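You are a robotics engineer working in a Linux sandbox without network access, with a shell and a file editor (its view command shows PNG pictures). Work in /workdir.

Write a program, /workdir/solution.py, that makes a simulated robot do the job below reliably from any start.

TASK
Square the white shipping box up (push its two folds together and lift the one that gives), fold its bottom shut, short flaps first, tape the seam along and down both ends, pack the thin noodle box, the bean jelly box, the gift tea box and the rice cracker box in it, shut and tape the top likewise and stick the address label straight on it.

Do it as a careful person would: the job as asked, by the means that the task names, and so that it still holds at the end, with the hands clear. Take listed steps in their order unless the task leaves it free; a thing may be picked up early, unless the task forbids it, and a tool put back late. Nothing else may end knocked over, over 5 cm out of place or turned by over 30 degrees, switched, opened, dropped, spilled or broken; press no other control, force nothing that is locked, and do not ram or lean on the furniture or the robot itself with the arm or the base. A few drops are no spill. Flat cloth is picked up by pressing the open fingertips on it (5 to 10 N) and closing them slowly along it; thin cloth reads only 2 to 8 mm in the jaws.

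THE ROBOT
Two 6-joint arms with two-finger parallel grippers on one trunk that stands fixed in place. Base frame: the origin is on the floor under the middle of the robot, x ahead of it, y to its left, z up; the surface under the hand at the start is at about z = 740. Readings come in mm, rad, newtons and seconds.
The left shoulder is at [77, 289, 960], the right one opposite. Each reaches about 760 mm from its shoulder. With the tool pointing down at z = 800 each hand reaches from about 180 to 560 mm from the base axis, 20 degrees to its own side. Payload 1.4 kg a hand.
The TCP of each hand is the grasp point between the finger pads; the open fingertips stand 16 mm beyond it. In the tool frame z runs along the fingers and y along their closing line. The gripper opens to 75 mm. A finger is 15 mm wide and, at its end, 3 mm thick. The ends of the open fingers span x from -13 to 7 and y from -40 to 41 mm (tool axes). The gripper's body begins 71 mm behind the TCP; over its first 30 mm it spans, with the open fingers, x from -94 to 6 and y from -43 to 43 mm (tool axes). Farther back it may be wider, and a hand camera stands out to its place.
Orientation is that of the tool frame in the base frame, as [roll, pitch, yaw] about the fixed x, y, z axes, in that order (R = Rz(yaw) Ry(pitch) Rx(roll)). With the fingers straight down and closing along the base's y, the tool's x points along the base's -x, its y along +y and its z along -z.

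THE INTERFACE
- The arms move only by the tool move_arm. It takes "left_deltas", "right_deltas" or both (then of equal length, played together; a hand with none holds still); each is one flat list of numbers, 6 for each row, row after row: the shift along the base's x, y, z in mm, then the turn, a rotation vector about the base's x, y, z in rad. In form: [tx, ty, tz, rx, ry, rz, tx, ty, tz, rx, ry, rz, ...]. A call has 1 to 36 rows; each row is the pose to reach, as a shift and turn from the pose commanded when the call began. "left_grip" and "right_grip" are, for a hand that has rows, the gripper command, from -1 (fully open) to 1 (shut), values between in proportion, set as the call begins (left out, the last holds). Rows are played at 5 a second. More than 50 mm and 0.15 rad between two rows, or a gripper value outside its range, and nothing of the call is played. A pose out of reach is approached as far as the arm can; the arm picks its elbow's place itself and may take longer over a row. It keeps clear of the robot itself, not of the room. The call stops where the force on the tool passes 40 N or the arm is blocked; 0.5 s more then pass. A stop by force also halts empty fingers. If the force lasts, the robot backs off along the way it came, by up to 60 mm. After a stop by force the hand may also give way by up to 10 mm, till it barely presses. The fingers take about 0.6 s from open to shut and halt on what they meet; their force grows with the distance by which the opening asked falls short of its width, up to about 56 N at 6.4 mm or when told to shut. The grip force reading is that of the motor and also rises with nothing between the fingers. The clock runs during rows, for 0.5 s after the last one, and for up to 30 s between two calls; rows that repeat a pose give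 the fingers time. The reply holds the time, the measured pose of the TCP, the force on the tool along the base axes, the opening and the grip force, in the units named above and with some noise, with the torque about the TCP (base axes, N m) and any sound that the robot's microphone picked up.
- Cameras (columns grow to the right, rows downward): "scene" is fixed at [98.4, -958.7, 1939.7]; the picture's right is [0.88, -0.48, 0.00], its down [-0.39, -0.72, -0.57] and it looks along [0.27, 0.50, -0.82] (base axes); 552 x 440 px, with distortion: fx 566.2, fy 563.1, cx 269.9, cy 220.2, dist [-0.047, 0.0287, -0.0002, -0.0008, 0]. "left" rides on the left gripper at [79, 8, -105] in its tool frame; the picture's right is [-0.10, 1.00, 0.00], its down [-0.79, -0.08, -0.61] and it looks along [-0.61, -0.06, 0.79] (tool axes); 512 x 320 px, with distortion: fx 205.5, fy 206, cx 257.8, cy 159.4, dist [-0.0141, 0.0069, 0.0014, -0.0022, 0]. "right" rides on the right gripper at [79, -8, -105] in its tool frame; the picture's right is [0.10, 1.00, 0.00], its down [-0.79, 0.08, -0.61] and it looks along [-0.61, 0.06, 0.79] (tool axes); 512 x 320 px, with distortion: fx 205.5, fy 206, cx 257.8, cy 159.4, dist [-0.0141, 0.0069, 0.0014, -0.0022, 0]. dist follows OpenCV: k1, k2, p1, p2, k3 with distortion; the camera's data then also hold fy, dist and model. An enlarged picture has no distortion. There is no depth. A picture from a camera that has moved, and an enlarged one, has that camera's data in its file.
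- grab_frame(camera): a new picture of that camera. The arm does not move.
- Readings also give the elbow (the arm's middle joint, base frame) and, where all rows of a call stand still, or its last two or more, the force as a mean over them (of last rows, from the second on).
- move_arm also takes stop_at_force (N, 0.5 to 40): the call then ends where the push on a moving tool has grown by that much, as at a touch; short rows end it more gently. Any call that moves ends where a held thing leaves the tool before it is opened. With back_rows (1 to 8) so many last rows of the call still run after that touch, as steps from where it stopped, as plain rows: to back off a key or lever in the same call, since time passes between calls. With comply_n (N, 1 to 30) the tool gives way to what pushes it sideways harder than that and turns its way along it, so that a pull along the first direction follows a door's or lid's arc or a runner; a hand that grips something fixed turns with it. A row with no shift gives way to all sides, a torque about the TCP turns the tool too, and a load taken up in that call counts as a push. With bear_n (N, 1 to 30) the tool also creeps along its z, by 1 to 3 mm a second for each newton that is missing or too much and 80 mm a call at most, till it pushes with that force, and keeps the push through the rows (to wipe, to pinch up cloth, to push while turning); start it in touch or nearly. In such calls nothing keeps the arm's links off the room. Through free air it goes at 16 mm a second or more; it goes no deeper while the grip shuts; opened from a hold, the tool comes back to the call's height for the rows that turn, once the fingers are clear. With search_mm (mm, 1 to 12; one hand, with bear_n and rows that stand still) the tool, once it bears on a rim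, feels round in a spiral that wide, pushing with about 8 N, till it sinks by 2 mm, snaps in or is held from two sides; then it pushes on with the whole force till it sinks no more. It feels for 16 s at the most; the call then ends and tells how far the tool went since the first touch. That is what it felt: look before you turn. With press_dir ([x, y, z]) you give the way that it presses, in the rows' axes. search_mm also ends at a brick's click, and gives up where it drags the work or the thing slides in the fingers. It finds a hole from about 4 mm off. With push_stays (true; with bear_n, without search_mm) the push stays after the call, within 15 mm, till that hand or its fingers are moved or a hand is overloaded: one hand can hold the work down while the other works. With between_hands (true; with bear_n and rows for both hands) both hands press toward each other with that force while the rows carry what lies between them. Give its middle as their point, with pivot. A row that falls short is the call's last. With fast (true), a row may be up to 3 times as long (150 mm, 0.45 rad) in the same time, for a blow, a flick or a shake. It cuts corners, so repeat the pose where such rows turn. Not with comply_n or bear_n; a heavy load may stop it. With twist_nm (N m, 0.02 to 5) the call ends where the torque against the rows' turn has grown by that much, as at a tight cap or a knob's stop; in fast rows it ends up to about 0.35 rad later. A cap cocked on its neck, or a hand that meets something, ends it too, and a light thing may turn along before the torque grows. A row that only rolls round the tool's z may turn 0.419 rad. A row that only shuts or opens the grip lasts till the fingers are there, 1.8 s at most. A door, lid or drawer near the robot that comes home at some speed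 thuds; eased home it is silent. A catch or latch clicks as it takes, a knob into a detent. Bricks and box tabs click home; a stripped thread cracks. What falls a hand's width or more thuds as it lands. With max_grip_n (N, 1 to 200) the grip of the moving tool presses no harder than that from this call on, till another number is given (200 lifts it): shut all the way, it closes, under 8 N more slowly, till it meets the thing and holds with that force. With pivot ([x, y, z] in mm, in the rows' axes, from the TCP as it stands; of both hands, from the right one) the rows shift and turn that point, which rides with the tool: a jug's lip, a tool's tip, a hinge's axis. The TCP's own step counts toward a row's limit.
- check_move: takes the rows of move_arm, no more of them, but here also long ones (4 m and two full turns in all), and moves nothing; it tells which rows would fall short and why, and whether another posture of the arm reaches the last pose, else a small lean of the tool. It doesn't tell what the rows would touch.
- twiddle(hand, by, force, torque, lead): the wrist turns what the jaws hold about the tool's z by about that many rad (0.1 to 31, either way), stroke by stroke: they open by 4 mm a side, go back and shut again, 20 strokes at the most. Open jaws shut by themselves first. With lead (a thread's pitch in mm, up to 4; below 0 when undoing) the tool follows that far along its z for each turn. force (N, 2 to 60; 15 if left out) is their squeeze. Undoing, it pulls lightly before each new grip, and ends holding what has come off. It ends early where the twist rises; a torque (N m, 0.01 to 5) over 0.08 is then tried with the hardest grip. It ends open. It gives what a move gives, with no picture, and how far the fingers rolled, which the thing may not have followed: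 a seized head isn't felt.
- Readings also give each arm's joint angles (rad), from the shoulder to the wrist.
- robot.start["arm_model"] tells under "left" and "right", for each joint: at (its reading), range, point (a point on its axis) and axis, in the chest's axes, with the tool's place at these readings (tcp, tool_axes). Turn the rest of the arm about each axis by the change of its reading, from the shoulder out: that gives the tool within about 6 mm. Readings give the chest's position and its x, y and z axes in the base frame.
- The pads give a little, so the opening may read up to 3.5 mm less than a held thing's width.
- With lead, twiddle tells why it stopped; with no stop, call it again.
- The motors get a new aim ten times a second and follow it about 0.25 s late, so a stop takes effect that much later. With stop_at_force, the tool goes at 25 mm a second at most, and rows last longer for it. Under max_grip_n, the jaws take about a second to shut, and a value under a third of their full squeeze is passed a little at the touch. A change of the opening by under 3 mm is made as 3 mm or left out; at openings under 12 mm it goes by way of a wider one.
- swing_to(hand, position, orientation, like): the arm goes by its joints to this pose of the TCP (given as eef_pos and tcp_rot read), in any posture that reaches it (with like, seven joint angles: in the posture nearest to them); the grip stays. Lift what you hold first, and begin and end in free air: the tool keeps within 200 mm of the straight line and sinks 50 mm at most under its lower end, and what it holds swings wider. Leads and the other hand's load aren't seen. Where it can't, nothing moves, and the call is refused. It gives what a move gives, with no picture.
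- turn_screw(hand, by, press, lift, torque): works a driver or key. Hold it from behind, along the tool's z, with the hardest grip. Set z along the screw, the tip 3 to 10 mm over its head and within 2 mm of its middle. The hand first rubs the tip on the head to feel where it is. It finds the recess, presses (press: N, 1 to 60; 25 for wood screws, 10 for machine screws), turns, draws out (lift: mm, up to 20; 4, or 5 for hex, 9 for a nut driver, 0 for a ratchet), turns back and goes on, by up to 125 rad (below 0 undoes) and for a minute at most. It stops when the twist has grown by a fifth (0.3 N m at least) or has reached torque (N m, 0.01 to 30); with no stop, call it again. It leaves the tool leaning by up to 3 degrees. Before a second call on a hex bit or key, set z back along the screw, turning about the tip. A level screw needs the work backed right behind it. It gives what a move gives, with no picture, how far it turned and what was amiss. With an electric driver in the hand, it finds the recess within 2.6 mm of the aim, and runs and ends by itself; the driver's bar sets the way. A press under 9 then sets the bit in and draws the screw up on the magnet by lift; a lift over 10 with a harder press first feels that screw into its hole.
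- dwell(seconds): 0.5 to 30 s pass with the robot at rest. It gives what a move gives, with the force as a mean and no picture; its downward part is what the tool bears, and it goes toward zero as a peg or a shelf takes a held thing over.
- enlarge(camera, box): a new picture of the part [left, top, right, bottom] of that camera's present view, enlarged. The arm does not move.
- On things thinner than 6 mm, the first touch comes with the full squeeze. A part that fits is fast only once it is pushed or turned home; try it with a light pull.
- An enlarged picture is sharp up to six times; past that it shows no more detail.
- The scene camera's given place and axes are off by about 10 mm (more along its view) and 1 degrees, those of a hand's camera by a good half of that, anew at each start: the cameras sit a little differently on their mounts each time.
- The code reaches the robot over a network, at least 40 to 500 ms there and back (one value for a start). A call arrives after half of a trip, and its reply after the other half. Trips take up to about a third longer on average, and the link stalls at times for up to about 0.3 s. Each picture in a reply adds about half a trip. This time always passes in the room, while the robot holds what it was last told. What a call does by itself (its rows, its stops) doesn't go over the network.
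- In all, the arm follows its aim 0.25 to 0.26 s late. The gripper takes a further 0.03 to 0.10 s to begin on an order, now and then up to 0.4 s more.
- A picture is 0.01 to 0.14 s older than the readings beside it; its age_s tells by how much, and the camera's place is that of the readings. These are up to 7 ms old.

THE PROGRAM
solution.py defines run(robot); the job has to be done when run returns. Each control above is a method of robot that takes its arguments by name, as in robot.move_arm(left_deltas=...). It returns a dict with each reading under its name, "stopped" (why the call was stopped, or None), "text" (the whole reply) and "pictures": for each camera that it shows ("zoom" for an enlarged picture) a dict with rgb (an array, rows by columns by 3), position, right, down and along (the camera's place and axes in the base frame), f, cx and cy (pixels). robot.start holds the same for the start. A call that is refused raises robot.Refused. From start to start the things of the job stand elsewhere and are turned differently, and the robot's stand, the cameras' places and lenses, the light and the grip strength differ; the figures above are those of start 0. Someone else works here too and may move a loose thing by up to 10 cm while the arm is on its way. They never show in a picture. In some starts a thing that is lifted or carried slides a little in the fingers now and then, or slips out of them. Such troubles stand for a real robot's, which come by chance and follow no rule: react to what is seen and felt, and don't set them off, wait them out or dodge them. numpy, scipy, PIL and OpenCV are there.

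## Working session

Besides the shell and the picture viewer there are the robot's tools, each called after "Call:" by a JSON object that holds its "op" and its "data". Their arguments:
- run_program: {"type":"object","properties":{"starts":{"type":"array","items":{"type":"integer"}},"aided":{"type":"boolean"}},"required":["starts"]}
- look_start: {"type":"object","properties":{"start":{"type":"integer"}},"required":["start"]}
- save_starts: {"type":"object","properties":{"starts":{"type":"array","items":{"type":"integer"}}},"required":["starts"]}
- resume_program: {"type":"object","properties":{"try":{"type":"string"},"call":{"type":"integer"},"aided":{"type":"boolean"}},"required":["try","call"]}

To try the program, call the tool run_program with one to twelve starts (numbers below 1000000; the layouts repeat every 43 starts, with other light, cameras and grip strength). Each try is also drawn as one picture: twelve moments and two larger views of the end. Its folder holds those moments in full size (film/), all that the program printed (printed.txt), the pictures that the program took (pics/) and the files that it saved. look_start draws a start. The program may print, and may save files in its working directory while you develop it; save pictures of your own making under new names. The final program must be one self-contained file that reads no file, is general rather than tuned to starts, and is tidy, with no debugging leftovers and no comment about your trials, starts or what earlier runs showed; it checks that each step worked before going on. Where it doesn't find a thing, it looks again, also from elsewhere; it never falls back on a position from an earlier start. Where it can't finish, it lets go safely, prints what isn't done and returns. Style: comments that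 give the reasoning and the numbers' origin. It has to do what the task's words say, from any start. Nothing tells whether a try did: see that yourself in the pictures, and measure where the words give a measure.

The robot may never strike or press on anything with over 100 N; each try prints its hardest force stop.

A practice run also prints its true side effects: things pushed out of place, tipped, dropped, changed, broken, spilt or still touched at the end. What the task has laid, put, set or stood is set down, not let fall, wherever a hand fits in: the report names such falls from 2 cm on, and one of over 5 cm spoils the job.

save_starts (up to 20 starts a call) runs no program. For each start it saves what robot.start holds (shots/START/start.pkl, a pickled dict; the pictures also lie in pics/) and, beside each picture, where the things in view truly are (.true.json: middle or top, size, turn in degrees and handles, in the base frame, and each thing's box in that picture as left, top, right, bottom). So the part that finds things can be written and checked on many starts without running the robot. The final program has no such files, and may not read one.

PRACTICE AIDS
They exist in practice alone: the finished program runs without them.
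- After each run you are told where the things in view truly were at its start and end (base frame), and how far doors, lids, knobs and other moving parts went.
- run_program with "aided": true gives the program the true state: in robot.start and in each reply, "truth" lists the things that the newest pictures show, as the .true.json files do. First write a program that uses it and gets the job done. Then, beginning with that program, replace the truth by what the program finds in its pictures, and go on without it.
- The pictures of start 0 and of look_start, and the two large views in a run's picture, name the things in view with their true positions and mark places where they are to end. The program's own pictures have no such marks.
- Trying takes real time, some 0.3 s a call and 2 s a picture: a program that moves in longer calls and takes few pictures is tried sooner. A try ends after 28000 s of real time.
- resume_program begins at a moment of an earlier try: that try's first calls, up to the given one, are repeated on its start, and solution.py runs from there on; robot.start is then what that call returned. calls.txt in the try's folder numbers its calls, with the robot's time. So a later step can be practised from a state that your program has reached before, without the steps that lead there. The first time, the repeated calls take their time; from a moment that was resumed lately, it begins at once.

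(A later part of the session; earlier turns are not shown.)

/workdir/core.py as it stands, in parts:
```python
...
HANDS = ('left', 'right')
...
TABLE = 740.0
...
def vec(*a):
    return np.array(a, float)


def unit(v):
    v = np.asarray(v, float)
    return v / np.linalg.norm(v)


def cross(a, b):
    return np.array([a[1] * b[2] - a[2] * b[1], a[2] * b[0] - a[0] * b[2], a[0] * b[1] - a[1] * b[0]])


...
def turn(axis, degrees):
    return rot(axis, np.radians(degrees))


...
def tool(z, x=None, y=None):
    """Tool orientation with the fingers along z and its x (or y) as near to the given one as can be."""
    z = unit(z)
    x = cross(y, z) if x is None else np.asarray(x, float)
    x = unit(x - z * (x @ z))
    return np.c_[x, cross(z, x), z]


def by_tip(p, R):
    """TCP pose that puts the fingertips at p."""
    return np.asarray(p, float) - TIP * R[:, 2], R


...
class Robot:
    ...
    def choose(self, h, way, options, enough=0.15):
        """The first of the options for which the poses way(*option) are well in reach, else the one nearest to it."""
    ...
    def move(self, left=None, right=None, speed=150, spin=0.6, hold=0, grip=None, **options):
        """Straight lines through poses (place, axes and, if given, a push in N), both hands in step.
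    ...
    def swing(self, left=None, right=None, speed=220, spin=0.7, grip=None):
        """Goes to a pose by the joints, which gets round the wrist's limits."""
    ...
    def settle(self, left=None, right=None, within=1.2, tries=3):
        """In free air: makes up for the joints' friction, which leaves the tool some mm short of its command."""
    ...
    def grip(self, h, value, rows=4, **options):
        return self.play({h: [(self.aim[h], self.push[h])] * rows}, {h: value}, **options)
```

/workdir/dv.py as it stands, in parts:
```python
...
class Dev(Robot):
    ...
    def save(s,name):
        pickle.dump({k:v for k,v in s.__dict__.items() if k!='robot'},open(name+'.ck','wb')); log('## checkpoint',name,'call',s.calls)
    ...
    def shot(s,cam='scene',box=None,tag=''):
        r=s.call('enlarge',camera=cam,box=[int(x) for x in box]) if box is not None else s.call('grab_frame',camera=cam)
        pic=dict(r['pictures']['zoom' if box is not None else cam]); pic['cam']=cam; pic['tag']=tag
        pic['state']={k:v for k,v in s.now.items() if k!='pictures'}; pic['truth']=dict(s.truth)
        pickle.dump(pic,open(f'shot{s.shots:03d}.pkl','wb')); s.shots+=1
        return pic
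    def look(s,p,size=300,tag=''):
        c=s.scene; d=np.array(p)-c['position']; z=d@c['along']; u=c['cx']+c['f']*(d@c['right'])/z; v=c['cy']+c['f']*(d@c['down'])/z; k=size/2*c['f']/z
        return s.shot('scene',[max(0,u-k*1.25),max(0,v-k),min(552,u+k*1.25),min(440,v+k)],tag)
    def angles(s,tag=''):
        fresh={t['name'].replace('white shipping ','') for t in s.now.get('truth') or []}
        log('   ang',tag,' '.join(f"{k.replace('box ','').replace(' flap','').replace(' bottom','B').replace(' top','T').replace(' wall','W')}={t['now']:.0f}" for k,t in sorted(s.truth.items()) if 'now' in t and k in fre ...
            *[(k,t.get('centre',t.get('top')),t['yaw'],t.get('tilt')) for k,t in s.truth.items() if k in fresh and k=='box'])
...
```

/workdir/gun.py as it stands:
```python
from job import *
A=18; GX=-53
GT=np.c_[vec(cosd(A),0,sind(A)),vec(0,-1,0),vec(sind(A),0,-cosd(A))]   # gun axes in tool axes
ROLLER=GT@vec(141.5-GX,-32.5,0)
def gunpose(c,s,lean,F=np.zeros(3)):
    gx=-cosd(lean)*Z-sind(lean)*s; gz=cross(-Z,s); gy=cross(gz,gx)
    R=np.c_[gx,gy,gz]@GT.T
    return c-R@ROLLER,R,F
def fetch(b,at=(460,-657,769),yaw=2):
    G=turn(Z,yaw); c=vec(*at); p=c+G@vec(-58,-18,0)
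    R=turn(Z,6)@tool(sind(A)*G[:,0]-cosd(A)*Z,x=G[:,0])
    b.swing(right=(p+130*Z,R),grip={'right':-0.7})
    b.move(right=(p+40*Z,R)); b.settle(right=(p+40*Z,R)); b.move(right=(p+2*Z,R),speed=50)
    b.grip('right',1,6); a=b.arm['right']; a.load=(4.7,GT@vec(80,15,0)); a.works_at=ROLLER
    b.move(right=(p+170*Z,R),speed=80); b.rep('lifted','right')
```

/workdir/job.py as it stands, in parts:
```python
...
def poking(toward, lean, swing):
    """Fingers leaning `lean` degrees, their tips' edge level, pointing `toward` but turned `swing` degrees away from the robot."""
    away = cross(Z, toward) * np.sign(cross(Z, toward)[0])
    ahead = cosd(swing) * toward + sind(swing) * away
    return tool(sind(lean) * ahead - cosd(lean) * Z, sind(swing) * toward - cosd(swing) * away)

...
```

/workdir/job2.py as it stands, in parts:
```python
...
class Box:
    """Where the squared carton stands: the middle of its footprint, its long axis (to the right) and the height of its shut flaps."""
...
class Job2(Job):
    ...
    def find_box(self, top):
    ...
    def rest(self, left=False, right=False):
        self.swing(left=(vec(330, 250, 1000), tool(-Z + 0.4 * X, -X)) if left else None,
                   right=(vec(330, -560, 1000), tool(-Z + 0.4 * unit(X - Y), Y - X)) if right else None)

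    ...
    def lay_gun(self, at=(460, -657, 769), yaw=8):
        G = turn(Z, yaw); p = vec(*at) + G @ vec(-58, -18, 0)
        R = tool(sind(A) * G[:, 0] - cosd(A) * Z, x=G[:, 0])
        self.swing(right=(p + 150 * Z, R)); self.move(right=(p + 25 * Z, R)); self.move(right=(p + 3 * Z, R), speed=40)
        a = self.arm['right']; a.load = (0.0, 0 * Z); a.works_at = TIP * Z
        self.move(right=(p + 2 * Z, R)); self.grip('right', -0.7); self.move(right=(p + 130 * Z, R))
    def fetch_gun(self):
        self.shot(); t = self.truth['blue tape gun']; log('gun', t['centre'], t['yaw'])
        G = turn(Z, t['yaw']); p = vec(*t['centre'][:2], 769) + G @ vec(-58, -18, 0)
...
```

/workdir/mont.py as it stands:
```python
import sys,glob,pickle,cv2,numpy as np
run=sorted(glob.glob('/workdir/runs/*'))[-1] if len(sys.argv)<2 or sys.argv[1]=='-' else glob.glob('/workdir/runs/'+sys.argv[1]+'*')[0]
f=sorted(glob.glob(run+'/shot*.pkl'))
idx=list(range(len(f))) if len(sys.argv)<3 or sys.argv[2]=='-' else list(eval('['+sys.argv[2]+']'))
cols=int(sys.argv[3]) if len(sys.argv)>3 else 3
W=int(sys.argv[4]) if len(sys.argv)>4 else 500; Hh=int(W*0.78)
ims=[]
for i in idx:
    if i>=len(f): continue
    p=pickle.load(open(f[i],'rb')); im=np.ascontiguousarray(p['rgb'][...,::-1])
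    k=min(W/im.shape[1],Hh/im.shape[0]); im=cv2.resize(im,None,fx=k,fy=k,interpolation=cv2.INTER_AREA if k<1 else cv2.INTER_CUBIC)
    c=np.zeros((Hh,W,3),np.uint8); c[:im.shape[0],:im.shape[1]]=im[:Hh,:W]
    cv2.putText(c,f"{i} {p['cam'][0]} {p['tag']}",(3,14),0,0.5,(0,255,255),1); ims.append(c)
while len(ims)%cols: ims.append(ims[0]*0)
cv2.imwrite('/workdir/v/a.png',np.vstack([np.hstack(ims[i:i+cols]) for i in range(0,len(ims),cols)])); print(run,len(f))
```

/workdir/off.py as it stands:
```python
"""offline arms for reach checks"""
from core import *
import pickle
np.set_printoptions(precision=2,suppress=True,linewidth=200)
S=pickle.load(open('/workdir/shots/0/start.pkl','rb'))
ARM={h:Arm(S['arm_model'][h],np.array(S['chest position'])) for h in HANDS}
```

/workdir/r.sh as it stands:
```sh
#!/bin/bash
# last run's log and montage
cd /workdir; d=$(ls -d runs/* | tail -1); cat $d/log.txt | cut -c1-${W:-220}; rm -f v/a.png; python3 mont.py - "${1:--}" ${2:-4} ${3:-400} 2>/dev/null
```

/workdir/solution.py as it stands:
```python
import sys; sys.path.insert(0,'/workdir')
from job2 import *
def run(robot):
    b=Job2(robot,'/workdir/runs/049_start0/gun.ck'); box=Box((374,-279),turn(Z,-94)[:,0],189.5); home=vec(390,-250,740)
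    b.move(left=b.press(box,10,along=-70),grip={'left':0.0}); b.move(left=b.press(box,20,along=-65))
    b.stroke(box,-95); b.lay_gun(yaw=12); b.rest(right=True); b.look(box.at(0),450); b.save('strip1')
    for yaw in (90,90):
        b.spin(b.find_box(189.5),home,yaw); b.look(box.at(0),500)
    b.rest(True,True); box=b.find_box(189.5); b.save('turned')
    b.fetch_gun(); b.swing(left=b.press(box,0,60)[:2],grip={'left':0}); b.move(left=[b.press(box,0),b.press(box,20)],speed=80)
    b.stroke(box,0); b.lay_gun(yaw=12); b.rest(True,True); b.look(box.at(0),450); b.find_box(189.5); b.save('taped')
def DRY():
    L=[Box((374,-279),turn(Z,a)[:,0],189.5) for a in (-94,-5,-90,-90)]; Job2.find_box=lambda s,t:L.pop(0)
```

```bash
cd /workdir && cat runs/048_start0/solution.py runs/049_start0/solution.py runs/035_start0/solution.py; cat col.py
```

```text
import sys; sys.path.insert(0,'/workdir')
from job import *
c=vec(373.5,-274.5,740); u=turn(Z,-94)[:,0]; v=cross(Z,u)
def arc(out,R,phi,push,off,side,r,thick):
    d=-sind(phi)*out+cosd(phi)*Z; o=cosd(phi)*out+sind(phi)*Z
    return (*by_tip(c+120*out+184*Z+side+r*d+(off+thick)*o,R),-push*o)
def RB(lean,out,swing): return turn(Z,-swing)@turn(u,out)@tool(-sind(lean)*u-cosd(lean)*Z,Z)
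RL=tool(-Z+np.tan(np.radians(57))*u+np.tan(np.radians(8))*v,-Z)
sl=lambda phi,push=0,off=0: arc(-u,RL,phi,push,off,-20*v,np.interp(phi,[45,90],[72,46]),np.interp(phi,[0,70,90],[12,8,5]))
sr=lambda phi,push=0,off=0,r=None: arc(u,leaning(u,0,np.interp(phi,[0,90],[20,10])),phi,push,off,-37.5*u-10*v,r or np.interp(phi,[0,45,90],[70,68,55]),2)
bridge=lambda up,push: (*by_tip(c-10*v+(186+up)*Z,leaning(u,0,10+max(0,up)/8)),-push*Z)
backl=lambda off,up=0: by_tip(c-(125+off)*u+0*v+(150+up)*Z,RL)
backr=lambda off,up=0: by_tip(c+(126+off)*u-20*v+(168+up)*Z,RB(36,22,0))
RG=tool(sind(82)*u-cosd(82)*Z,-Z)
def held(side,phi,back=0,down=0):
    T=turn(side*u,phi); R=T@RG
    return c+side*87*v+187.5*Z+T@(-103*u+66*Z)-back*R[:,2],R,-down*Z
RP=tool(sind(55)*u-cosd(55)*Z,-Z)
press=lambda up,push: (*by_tip(c-70*u+(193+up)*Z,RP),-push*Z)
def run(robot):
    b=Job(robot,'/workdir/runs/037_start0/short.ck')
    def rep(tag,look=True):
        b.shot(); b.angles(tag); b.rep('')
        if look: b.look(c+184*Z,450,tag)
        if np.linalg.norm(vec(*b.truth['box']['centre'][:2])-(c-87*v)[:2])>30: raise Trouble('moved')
    W=[(15,0),(27,2),(45,3),(65,3.5),(80,3.5),(96,3.5)]
    b.swing(left=sl(0,0,30)[:2],right=backr(40)); b.move(right=backr(-1),speed=50)
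    b.move(left=[sl(*w) for w in W],speed=50); b.move(left=[sl(70,0),sl(45,0,10),sl(10,0,35)],speed=80)
    b.move(left=backl(35),right=[backr(35),backr(80,40)]); b.move(left=backl(-1),speed=50)
    b.swing(right=sr(0,0,110,105)[:2],grip={'right':-1}); b.move(right=sr(0,0,30,105)); b.move(right=sr(5,0,25))
    b.move(right=[sr(*w) for w in W],speed=50); rep('right')
    b.move(left=[backl(30),sl(10,0,35),sl(45,0,8)]); b.move(left=[sl(*w) for w in ((65,3.5),(80,4),(100,4))],speed=50); rep('fold',0)
    b.move(right=[bridge(3,2),bridge(-12,5)],speed=40); rep('bridge',0)
    b.move(left=[sl(70,0,5),sl(40,0,60)],speed=80); rep('left off'); b.save('bridge')
    b.move(left=held(-1,0,70),grip={'left':-0.2}); b.move(left=held(-1,0),speed=60); b.grip('left',1); rep('gripped')
    b.move(left=[held(-1,a,0,3) for a in (10,25,40)],spin=0.4); rep('near')
    b.move(right=[bridge(0,0),bridge(120,0)],speed=100); b.swing(right=(vec(330,-560,1000),tool(-Z+0.3*unit(vec(1,-1,0)),-X+Y)))
    b.move(left=[held(-1,a,0,3) for a in (55,66,75)],spin=0.4); rep('near 78')
    b.move(left=[held(-1,a,0,1) for a in (60,42)]); b.grip('left',0); b.move(left=held(-1,42,70)); rep('released',0)
    b.move(left=held(1,0,70),grip={'left':-0.2}); b.move(left=held(1,0),speed=60); b.grip('left',1)
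    b.move(left=[held(1,a,0,3) for a in (10,25,40,55,66,75)],spin=0.4); rep('far 78')
    b.move(left=[held(1,a,0,1) for a in (60,42)]); b.grip('left',0); b.move(left=held(1,42,70)); rep('released',0); b.save('tent')
    b.move(left=press(95,0),grip={'left':-1}); b.move(left=[press(60,2),press(30,7),press(0,15)],speed=50); rep('shut'); b.save('shut')
import sys; sys.path.insert(0,'/workdir')
from gun import *
c=vec(376,-277.5,740); u=turn(Z,-93)[:,0]; v=cross(Z,u)
def RB(lean,out,swing): return turn(Z,-swing)@turn(u,out)@tool(-sind(lean)*u-cosd(lean)*Z,Z)
RP=tool(sind(55)*u-cosd(55)*Z,-Z)
press=lambda up,push,at=0: (*by_tip(c-70*u+at*v+(193+up)*Z,RP),-push*Z)
near=lambda up,push,at=-45: (*by_tip(c+50*u+at*v+(192+up)*Z,RB(25,25,0)),-push*Z)
TOP=189.5
def run(robot):
    b=Job(robot,'/workdir/runs/048_start0/tent.ck')
    def rep(tag,look=True):
        b.shot(); b.angles(tag); b.rep('')
        if look: b.look(c+184*Z,450,tag)
    b.move(left=press(110,0,15),grip={'left':-1})
    b.swing(right=near(100,0,-70)[:2],grip={'right':1})
    b.move(right=[near(75,0,-62),near(55,2,-52),near(25,5,-42),near(0,11,-38)],speed=50); rep('near',0)
    b.move(left=[press(70,0,18),press(50,3,15),press(25,6,6),press(0,10)],speed=50); 
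    b.move(left=press(0,18),right=near(0,0,-38)); b.move(right=near(90,0,-60)); rep('shut'); b.save('shut')
    b.swing(right=(vec(400,-580,980),tool(-Z+0.4*unit(vec(1,-1,0)),-X+Y)))
    fetch(b)
    b.swing(right=gunpose(c+190*u+(TOP-40)*Z,u,30)[:2]); rep('gun'); b.shot('right'); b.shot('left'); b.save('gun')
    g=lambda at,up,lean,F=0*Z: gunpose(c+at*u+(TOP+up)*Z,u,lean,F)
    b.move(right=[g(135,-55,30),g(135,-55,30,-5*u),g(135,0,30,-5*u),g(120,12,10,-5*Z),g(0,12,-10,-6*Z)]) if robot.__class__.__name__=='R' else None
import sys; sys.path.insert(0,'/workdir')
from job import *
def run(robot):
    b=Job(robot,'/workdir/runs/033_start0/sq90.ck')
    u=turn(Z,-95.4)[:,0]; v=cross(Z,u); O=vec(375,-251,740)
    def fold(angle, off=0.0, push=0.0):
        steep = np.interp(angle, [2, 70, 90, 110], [1, 35, 60, 75]); out = cosd(steep) * u + sind(steep) * Z
        corner = O + (LONG / 2 + WIDE * cosd(angle) + 3) * u + (2.5 + WIDE * sind(angle)) * Z
        return (*by_tip(corner + off * out, poking(-u, 20, 0)), -push * out)
    b.move(right=[fold(a,push=7) for a in (105,120,134)],speed=60)
    b.call('dwell',seconds=14)
    b.move(right=[fold(a,push=p) for a,p in ((120,4),(105,2),(92,0))]+[fold(85,off=25)],speed=60)
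    c,u,a=b.walls(); v=cross(Z,u); O=vec(*b.truth['box']['centre'][:2],740); b.save('squared')
    side={'left':-1,'right':1}
    def at(h,z,off=0,push=0,up=0,th=90):
        R=poking(-side[h]*u,38,0 if h=='left' else 20)
        return (*by_tip(O-33*v+(z+up)*Z+(side[h]*(LONG/2+4+off)+z*cosd(th))*u,R),-side[h]*push*u)
    both=lambda **k: dict(left=at('left',35,**k),right=at('right',35,**k))
    b.swing(**{h:p[:2] for h,p in both(off=50,up=150,th=a).items()})
    b.move(**both(off=10,th=a)); b.settle(**{h:p[:2] for h,p in both(off=10,th=a).items()}); b.move(**both(off=-6,th=a),speed=30); b.move(**both(push=8))
    def rep(tag):
        b.shot(); t=b.truth['box']; log(tag,b.now['clock'],b.shear(),t['centre'],t['tilt'],b.tip('left'),b.tip('right'))
    rep('pinch')
    for up in (40,75,110,148):
        b.move(**both(push=8,up=up),speed=60); rep(up)
    b.call('dwell',seconds=2); rep('hang')
    b.move(**both(push=8,up=133),speed=30); rep('down')
    b.move(**both(up=133)); b.move(**both(up=133,off=30),speed=60); rep('free'); b.walls(); b.save('up')
"""offline collision model: named spheres of an arm, distance to panels"""
from off import *
def seg(a,b,r,name,step=10):
    a,b=np.array(a,float),np.array(b,float); n=max(1,int(np.linalg.norm(b-a)/step))
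    return [(a+(b-a)*i/n,r,name) for i in range(n+1)]
def hand(gap=0):
    S=[]
    for s in (-1,1):
        for z,x0,t in ((14,-5,2),(5,-13,5),(-8,-22,10),(-22,-33,15),(-36,-50,20),(-50,-93,25),(-62,-93,25)):
            for y in {gap/2+1,gap/2+t-1}: S+=seg((x0,s*y,z),(4,s*y,z),2,'tip' if z>0 else 'finger')
    for y in (-34,-17,0,17,34): S+=seg((-89,y,-76),(-1,y,-76),9,'plate')
    S+=seg((-44,0,-105),(-44,0,-172),29,'roll')+seg((-84,0,-95),(-84,0,-100),14,'plate')
    S+=seg((-10,0,-120),(75,0,-120),5,'stalk')+[(vec(84,0,-120),17,'camera')]
    return S
def spheres(h,pose,gap=0):
    A=ARM[h]; q,room=A.posture(pose[:2]); p,R,pts,ax=A.chain(q+A.error[:6]+A.sag(q)); t,F=A.foot(A.error)
    S=[(p+R@c,r,n) for c,r,n in hand(gap)]
    w=p+R@vec(-44,0,-166); a=ax[4]*np.sign(ax[4]@(pts[4]-w))
    e1=unit(cross(a,ax[3])); e2=cross(a,e1)
    for d in (35,55,70):
        for k in range(8): S.append((w+d*a+21*(np.cos(k*np.pi/4)*e1+np.sin(k*np.pi/4)*e2),10,'j5'))
    S+=seg(w+45*a,pts[3],33,'link4')+seg(pts[3]-20*ax[3],pts[3]+20*ax[3],34,'j4')+seg(pts[3],pts[2],36,'fore',25)+seg(pts[2],pts[1],40,'upper',30)
    return np.array([F@c+t for c,_,_ in S]),np.array([r for _,r,_ in S]),[n for _,_,n in S],room,q
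def panel(P,o,a,b,la,lb):
    d=P-o; s=np.clip(d@a,-la,la); t=np.clip(d@b,0,lb); return np.linalg.norm(d-s[:,None]*a-t[:,None]*b,axis=1)-1.75
def carton(c,u,hinge,left=0,right=0,near=0,far=0):
    v=cross(Z,u); out={}
    for n,o,half,along,la,phi,z in (('L',-u,120,v,82,left,0),('R',u,120,v,82,right,0),('N',-v,87,u,117,near,3.5),('F',v,87,u,117,far,3.5)):
        out[n+'flap']=(c+half*o+(hinge+z)*Z,along,-sind(phi)*o+cosd(phi)*Z,la,86); out[n+'wall']=(c+half*o+(hinge+z)*Z,along,-Z,la+3,hinge+z)
    return out
def check(tag,panels,left=None,right=None,gap=(0,0),near=22,skip=('tip',)):
    got={h:spheres(h,p,g) for h,p,g in zip(HANDS,(left,right),gap) if p is not None}; s=tag
    for h,(P,r,names,room,q) in got.items():
        s+=f' | {h[0]} room {room:.2f}'+(f' {q.round(1).tolist()}' if room<0.1 else '')
        r=np.where([n in skip for n in names],-99,r)
        for k,pl in panels.items():
            d=panel(P,*pl)-r; i=d.argmin()
            if d[i]<near: s+=f' {names[i]}-{k} {d[i]:.0f}'
        d=P[:,2]-r-740; i=d.argmin()
        if d[i]<near: s+=f' {names[i]}-table {d[i]:.0f}'
    if len(got)==2:
        (P,r,n,*_),(Q,t,m,*_)=got.values(); D=np.linalg.norm(P[:,None]-Q[None],axis=2)-r[:,None]-t[None]; i,j=np.unravel_index(D.argmin(),D.shape)
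        s+=f' | {n[i]}/{m[j]} {D[i,j]:.0f}'
    print(s)
```

View /workdir/start0/pics/000_scene.png

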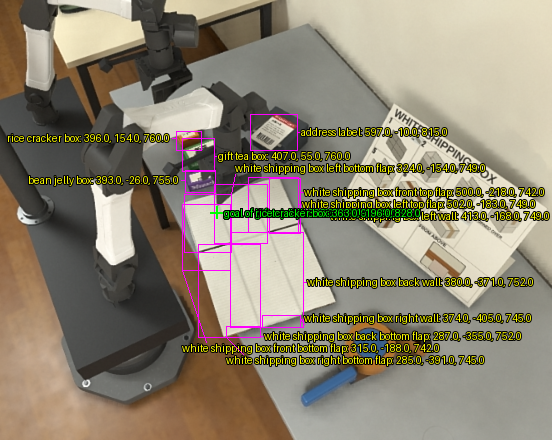

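```bash
cd /workdir && python3 - <<'E'
import re
s=open('job2.py').read()
s=s.replace("""        self.move(right=(p + 2 * Z, R)); self.grip('right', -0.7); self.move(right=(p + 130 * Z, R))
""","""        self.move(right=(p + 2 * Z, R)); self.grip('right', -0.7); self.move(right=(p + 130 * Z, R))
        self.truth['blue tape gun'] = {'centre': at, 'yaw': yaw}
""")
open('job2.py','w').write(s)
E
python3 dry.py
```

```text
dry ok
```

Call:
{"op": "resume_program", "data": {"try": "049_start0", "call": 141, "aided": true}}

```text
start 0: the program ran to its end; ended at 402 s after 70 calls; force stops 0; side effects: none; picture: runs/054_start0/film.png
truly, at the start (base frame, mm): white shipping box middle [407.0, -203.0, 742.0], turned -99.0 degrees; thin noodle box middle [559.0, 148.0, 754.0], turned -15.0 degrees; white shipping box inside top [363.0, -196.0, 828.0], turned -99.0 degrees; bean jelly box middle [393.0, -26.0, 755.0], turned -8.0 degrees; gift tea box middle [407.0, 55.0, 760.0], turned -1.0 degrees; rice cracker box middle [396.0, 154.0, 760.0], turned -90.0 degrees; address label middle [597.0, -10.0, 815.0], turned -67.0 degrees; white shipping box left bottom flap middle [324.0, -154.0, 749.0], turned to 0.0 degrees (shut 90.0, open 0.0); white shipping box front bottom flap middle [315.0, -188.0, 742.0], turned to 0.0 degrees (shut 90.0, open 0.0); white shipping box left wall middle [413.0, -168.0, 749.0], turned to 2.0 degrees (shut 90.0, open 0.0); white shipping box back bottom flap middle [287.0, -355.0, 752.0], turned to 0.0 degrees (shut 90.0, open 0.0); white shipping box back wall middle [380.0, -371.0, 752.0], turned to 178.0 degrees (shut 90.0, open 0.0); white shipping box left top flap middle [502.0, -183.0, 749.0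], turned to 0.0 degrees (shut 90.0, open 0.0); white shipping box front top flap middle [500.0, -218.0, 742.0], turned to 0.0 degrees (shut 90.0, open 0.0); white shipping box right bottom flap middle [285.0, -391.0, 745.0], turned to -0.0 degrees (shut 90.0, open 0.0); white shipping box right wall middle [374.0, -405.0, 745.0], turned to 2.0 degrees (shut 90.0, open 0.0)
truly, at the end (base frame, mm): white shipping box middle [480.0, -249.0, 876.0], turned 90.0 degrees; thin noodle box middle [559.0, 148.0, 754.0], turned -15.0 degrees; white shipping box inside top [393.0, -250.0, 921.0], turned 90.0 degrees; bean jelly box middle [393.0, -26.0, 755.0], turned -8.0 degrees; gift tea box middle [407.0, 55.0, 760.0], turned -1.0 degrees; rice cracker box middle [396.0, 154.0, 760.0], turned -90.0 degrees; address label middle [597.0, -10.0, 815.0], turned -67.0 degrees; white shipping box left wall middle [394.0, -372.0, 876.0], turned to 90.2 degrees (shut 90.0, open 0.0); white shipping box left bottom flap middle [393.0, -329.0, 923.0], turned to 90.0 degrees (shut 90.0, open 0.0); blue tape gun middle [458.0, -658.0, 769.0], turned 12.0 degrees; white shipping box left top flap middle [394.0, -371.0, 787.0], turned to 1.2 degrees (shut 90.0, open 0.0); white shipping box back bottom flap middle [349.0, -251.0, 927.0], turned to 90.3 degrees (shut 90.0, open 0.0); white shipping box back wall middle [306.0, -251.0, 876.0], turned to 89.8 degrees (shut 90.0, open 0.0); white shipping box front bottom flap middle [436.0, -250.0, 927.0], turned to 90.2 degrees (shut 90.0, open 0.0); white shipping box back top flap middle [306.0, -251.0, 783.0], turned to 0.2 degrees (shut 90.0, open 0.0); white shipping box right wall middle [392.0, -128.0, 876.0], turned to 90.2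 degrees (shut 90.0, open 0.0)
truly, parts that move: white shipping box left bottom flap turns from 90 (shut) to 0 (open) degrees: 0 at the start, 0 to 90 on the way, 90 at the end; white shipping box front bottom flap turns from 90 (shut) to 0 (open) degrees: 0 at the start, 0 to 90.3 on the way, 90.2 at the end; white shipping box left wall turns from 90 (shut) to 0 (open) degrees: 2 at the start, 2 to 90.2 on the way, 90.2 at the end; white shipping box back bottom flap turns from 90 (shut) to 0 (open) degrees: 0 at the start, 0 to 90.3 on the way, 90.3 at the end; white shipping box back wall turns from 90 (shut) to 0 (open) degrees: 178 at the start, 89.8 to 178 on the way, 89.8 at the end; white shipping box left top flap turns from 90 (shut) to 0 (open) degrees: 0 at the start, 0 to 1.2 on the way, 1.2 at the end; white shipping box front top flap turns from 90 (shut) to 0 (open) degrees: 0 at the start, 0 to 1.2 on the way, 0.9 at the end; white shipping box right bottom flap turns from 90 (shut) to 0 (open) degrees: -0 at the start, -0 to 90 on the way, 90 at the end
```

```bash
cd /workdir && ./r.sh; ls runs/054_start0 runs/054_start0/film
```

```text
   ~ heard: rip, rip call 148
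   ~ heard: rip, rip, rip call 149
   ~ heard: rip, rip, rip call 152
lean 15
lean 25
lean 32
lean 38
   ~ heard: snap call 157
## checkpoint strip1 call 165
   ang  backB=90 backW=90 frontB=90 frontT=1 leftB=90 rightB=90 rightT=-0 rightW=90 ('box', [288.0, -273.0, 876.0], -94.0, 90)
   box [ 374.5 -278.   876. ] -94.0
spin by -86.0
   ang  backB=90 backT=0 backW=90 frontB=90 leftB=90 leftW=90 rightB=90 rightT=-0 rightW=90 ('box', [383.0, -165.0, 876.0], -178.0, 90)
   box [ 387. -252.  876.] -177.7
spin by -92.34687429248731
   ang  backB=90 backT=0 backW=90 frontB=90 leftB=90 leftT=1 leftW=90 rightB=90 ('box', [480.0, -249.0, 876.0], 90.0, 90)
   box [ 393. -250.  876.] 90.0
## checkpoint turned call 175
gun [456.0, -661.0, 769.0] 11.0
   ~ heard: rip, rip call 193
   ~ heard: rip, rip, rip call 194
   ~ heard: rip call 197
lean 15
lean 25
lean 32
lean 38
   ~ heard: snap call 202
   ang  backB=90 backT=0 backW=90 frontB=90 leftB=90 leftT=1 leftW=90 rightW=90 ('box', [480.0, -249.0, 876.0], 90.0, 90)
   box [ 393. -250.  876.] 90.5
## checkpoint taped call 211
/workdir/runs/054_start0 9
runs/054_start0:
calls.txt
film
film.png
log.txt
pics
printed.txt
shot000.pkl
shot001.pkl
shot002.pkl
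shot003.pkl
shot004.pkl
shot005.pkl
shot006.pkl
shot007.pkl
shot008.pkl
solution.py
strip1.ck
taped.ck
turned.ck

runs/054_start0/film:
00_238s.png
01_252s.png
02_266s.png
03_297s.png
04_308s.png
05_321s.png
06_322s.png
07_340s.png
08_360s.png
09_401s.png
10_402s.png
11_402s.png
```

View /workdir/v/a.png

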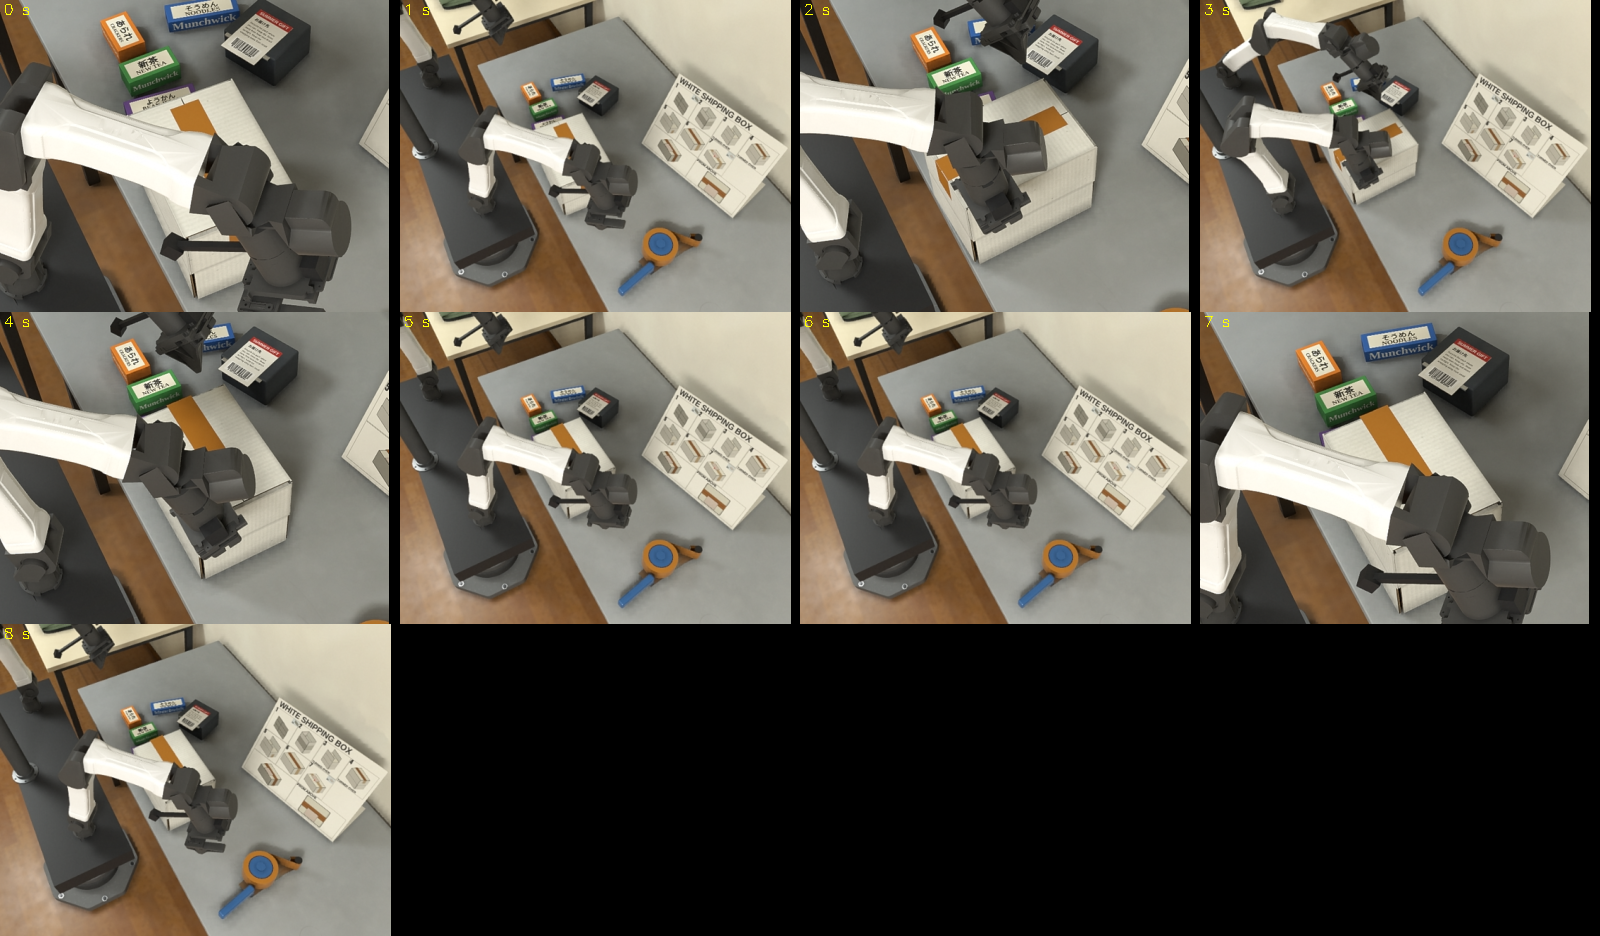

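View /workdir/runs/054_start0/film.png

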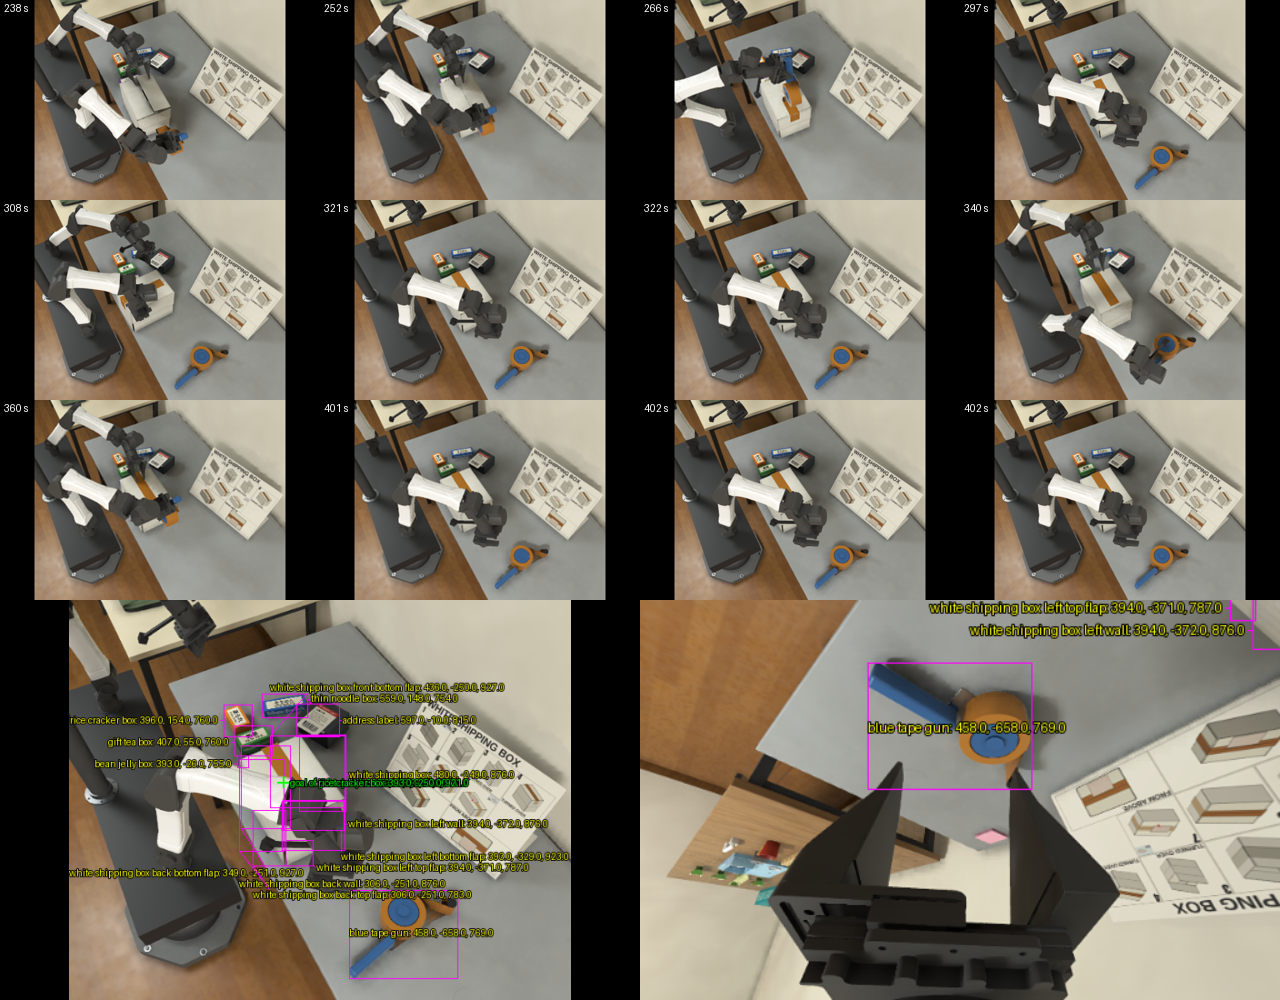

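```bash
cd /workdir
python3 - <<'E'
s=open('job2.py').read()
s=s.replace("right=(vec(330, -560, 1000), tool(-Z + 0.4 * unit(X - Y), Y - X)) if right else None)","right=(vec(150, -640, 1000), tool(-Z + 0.4 * unit(0.26 * X - Y), Y - 0.26 * X)) if right else None)")
s+='''
    def tumble(self, pinch, u, high, low, ahead):
        """Tips the carton a quarter turn away from the robot. pinch: the point midway between the fingertips."""
        v = cross(Z, u)
        def at(h, lean, swing, p, off=0.0, push=0.0):
            inward = u if h == 'left' else -u
            return (*by_tip(p - (LONG / 2 + 4 + off) * inward, poking(inward, lean, swing)), push * inward)
        top = pinch * [1, 1, 0] + ahead * v + (TABLE + high) * Z
        end = top + (low - high) * Z
        above = lambda p: p * [1, 1, 0] + (TABLE + 200) * Z
        how = {h: self.choose(h, lambda a, s: [at(h, a, s, above(pinch), 50), at(h, a, s, pinch), at(h, a, s, top), at(h, a, s, above(end), 50)],
                              [(a, s) for s in (0, 20, 35) for a in (38, 46, 54)]) for h in HANDS}
        log('tumble', how)
        both = lambda *a, **k: {h: at(h, *how[h], *a, **k) for h in HANDS}
        poses = lambda *a, **k: {h: w[:2] for h, w in both(*a, **k).items()}
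        self.swing(**poses(above(pinch), 50), grip={'left': 1, 'right': 1})
        self.move(**both(pinch, 10)); self.settle(**poses(pinch, 10))
        self.move(**both(pinch, -6), speed=30); self.move(**both(pinch, push=8)); self.rep('pinch')
        self.move(**both(top, push=8), speed=60, hold=4); self.rep('top'); self.shot(); self.angles()
        self.move(**both(end, push=8), speed=30)
        self.move(**{h: [both(end)[h], both(end, 30)[h]] for h in HANDS}, speed=60); self.shot(); self.angles()
        self.move(**both(above(end), 50))
'''
open('job2.py','w').write(s)
E
cat > solution.py <<'E'
import sys; sys.path.insert(0,'/workdir')
from job2 import *
def run(robot):
    b=Job2(robot,'/workdir/runs/054_start0/taped.ck'); b.rest(True,True); box=b.find_box(189.5); b.look(box.at(0,0,-50),400)
    u,v=box.u,box.v
    p=box.c-60*v+117*Z
    b.tumble(p,u,193,148,70); b.save('lying')
    # the pinch stands 72.5 from the taped bottom
    q=(p+70*v)*[1,1,0]+(72.5-92)*v+(TABLE+40)*Z
    b.tumble(q,u,106,92,-30); b.rest(True,True); box=b.find_box(104.5); b.look(box.at(0),450); b.save('upright')
def DRY():
    L=[Box((393,-250),turn(Z,a)[:,0],189.5) for a in (-90,-90)]; Job2.find_box=lambda s,t:L.pop(0)
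E
python3 dry.py
```

```text
dry ok
```

Call:
{"op": "resume_program", "data": {"try": "054_start0", "call": 211, "aided": true}}

```text
start 0: the program ran to its end; ended at 442 s after 30 calls; force stops 0; side effects: none; picture: runs/055_start0/film.png
truly, at the start (base frame, mm): white shipping box middle [407.0, -203.0, 742.0], turned -99.0 degrees; thin noodle box middle [559.0, 148.0, 754.0], turned -15.0 degrees; white shipping box inside top [363.0, -196.0, 828.0], turned -99.0 degrees; bean jelly box middle [393.0, -26.0, 755.0], turned -8.0 degrees; gift tea box middle [407.0, 55.0, 760.0], turned -1.0 degrees; rice cracker box middle [396.0, 154.0, 760.0], turned -90.0 degrees; address label middle [597.0, -10.0, 815.0], turned -67.0 degrees; white shipping box left bottom flap middle [324.0, -154.0, 749.0], turned to 0.0 degrees (shut 90.0, open 0.0); white shipping box front bottom flap middle [315.0, -188.0, 742.0], turned to 0.0 degrees (shut 90.0, open 0.0); white shipping box left wall middle [413.0, -168.0, 749.0], turned to 2.0 degrees (shut 90.0, open 0.0); white shipping box back bottom flap middle [287.0, -355.0, 752.0], turned to 0.0 degrees (shut 90.0, open 0.0); white shipping box back wall middle [380.0, -371.0, 752.0], turned to 178.0 degrees (shut 90.0, open 0.0); white shipping box left top flap middle [502.0, -183.0, 749.0], turned to 0.0 degrees (shut 90.0, open 0.0); white shipping box front top flap middle [500.0, -218.0, 742.0], turned to 0.0 degrees (shut 90.0, open 0.0); white shipping box right bottom flap middle [285.0, -391.0, 745.0], turned to -0.0 degrees (shut 90.0, open 0.0); white shipping box right wall middle [374.0, -405.0, 745.0], turned to 2.0 degrees (shut 90.0, open 0.0)
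truly, at the end (base frame, mm): white shipping box middle [312.0, -247.0, 792.0], turned 90.0 degrees; thin noodle box middle [559.0, 148.0, 754.0], turned -15.0 degrees; white shipping box inside top [399.0, -247.0, 748.0], turned 90.0 degrees; bean jelly box middle [393.0, -26.0, 755.0], turned -8.0 degrees; gift tea box middle [407.0, 55.0, 760.0], turned -1.0 degrees; rice cracker box middle [396.0, 154.0, 760.0], turned -90.0 degrees; address label middle [597.0, -10.0, 815.0], turned -67.0 degrees; white shipping box left top flap middle [399.0, -368.0, 882.0], turned to 1.2 degrees (shut 90.0, open 0.0); white shipping box right top flap middle [398.0, -125.0, 882.0], turned to -0.0 degrees (shut 90.0, open 0.0); blue tape gun middle [458.0, -658.0, 769.0], turned 12.0 degrees; white shipping box left wall middle [399.0, -369.0, 792.0], turned to 90.2 degrees (shut 90.0, open 0.0); white shipping box right wall middle [398.0, -125.0, 792.0], turned to 90.2 degrees (shut 90.0, open 0.0); white shipping box front top flap middle [313.0, -247.0, 886.0], turned to 1.0 degrees (shut 90.0, open 0.0); label feeder middle [621.0, 1.0, 777.0], turned -67.0 degrees
truly, parts that move: white shipping box left bottom flap turns from 90 (shut) to 0 (open) degrees: 0 at the start, 0 to 90 on the way, 89.9 at the end; white shipping box front bottom flap turns from 90 (shut) to 0 (open) degrees: 0 at the start, 0 to 90.3 on the way, 90.2 at the end; white shipping box left wall turns from 90 (shut) to 0 (open) degrees: 2 at the start, 2 to 90.2 on the way, 90.2 at the end; white shipping box back bottom flap turns from 90 (shut) to 0 (open) degrees: 0 at the start, 0 to 90.3 on the way, 90.2 at the end; white shipping box back wall turns from 90 (shut) to 0 (open) degrees: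 178 at the start, 89.8 to 178 on the way, 89.8 at the end; white shipping box left top flap turns from 90 (shut) to 0 (open) degrees: 0 at the start, 0 to 1.2 on the way, 1.2 at the end; white shipping box front top flap turns from 90 (shut) to 0 (open) degrees: 0 at the start, 0 to 1.2 on the way, 1 at the end; white shipping box right bottom flap turns from 90 (shut) to 0 (open) degrees: -0 at the start, -0 to 90 on the way, 89.9 at the end
```

```bash
cd /workdir && ./r.sh - 4 450
```

```text
   ang  backB=90 backW=90 leftB=90 leftT=1 leftW=90 rightB=90 rightW=90 ('box', [480.0, -249.0, 876.0], 90.0, 90)
   box [ 393. -250.  876.] 90.5
tumble {'left': (38, 0), 'right': (38, 35)}
pinch t=414.0 l tip=[ 332.3 -127.2  857. ] e=[ 0.4 -0.8  0.1] er=[ 0.4  0.  -0. ] F=[4.7 2.5 0. ] g=0.0
pinch t=414.0 r tip=[ 335.6 -375.2  856.7] e=[ 1.6 -0.8 -0.3] er=[-0.1 -0.4  0.4] F=[-1.7 -5.3 -0.1] g=0.0
top t=417.3 l tip=[ 400.7 -126.8  931.6] e=[-1.4 -1.  -1.2] er=[ 0.7 -0.8 -0. ] F=[-2.5  8.7 -1.1] g=0.0
top t=417.3 r tip=[ 403.  -373.7  930.7] e=[-0.9  0.1 -2.2] er=[-0.3  0.1  0.3] F=[-1.8 -6.3 -0.8] g=0.0
   ang  backB=90 backT=0 backW=90 frontB=90 frontT=1 leftB=90 leftT=1 leftW=90 rightB=90 rightW=90 ('box', [435.0, -249.0, 780.0], 90.0, 6)
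   ang  backB=90 backT=0 backW=90 frontB=90 frontT=1 leftB=90 leftT=1 leftW=90 rightB=90 rightW=90 ('box', [422.0, -249.0, 742.0], 90.0, 0)
## checkpoint lying call 227
tumble {'left': (38, 0), 'right': (38, 35)}
pinch t=430.7 l tip=[ 383.4 -127.   780.6] e=[ 0.9 -1.   0.6] er=[ 0.2 -0.2  0. ] F=[-0.8  8.2 -1.6] g=0.0
pinch t=430.7 r tip=[ 385.5 -374.5  778. ] e=[ 1.1 -0.4 -2. ] er=[-0.8 -0.3  0.3] F=[ 0.8 -8.3 -0.2] g=0.0
top t=433.5 l tip=[ 354.3 -125.3  841.3] e=[ 1.8  0.9 -4.6] er=[ 0.7 -0.4  0. ] F=[ 1.8  5.3 -1. ] g=0.0
top t=433.5 r tip=[ 354.5 -373.1  842.5] e=[ 0.2  1.1 -3.4] er=[-0.3  0.3  0.4] F=[ 0.4 -6.2 -0.4] g=0.0
   ang  backB=90 backT=0 frontB=90 frontT=1 leftB=90 leftT=1 leftW=90 rightB=90 rightT=-0 rightW=90 ('box', [311.0, -247.0, 803.0], 90.0, 93)
   ang  backB=90 backT=0 frontB=90 frontT=1 leftB=90 leftT=1 leftW=90 rightB=90 rightT=-0 rightW=90 ('box', [312.0, -247.0, 792.0], 90.0, 90)
   ang  frontT=1 leftT=1 leftW=90 rightT=-0 rightW=90 ('box', [312.0, -247.0, 792.0], 90.0, 90)
   box [ 398.5 -247.   792. ] 90.2
## checkpoint upright call 241
/workdir/runs/055_start0 8
```

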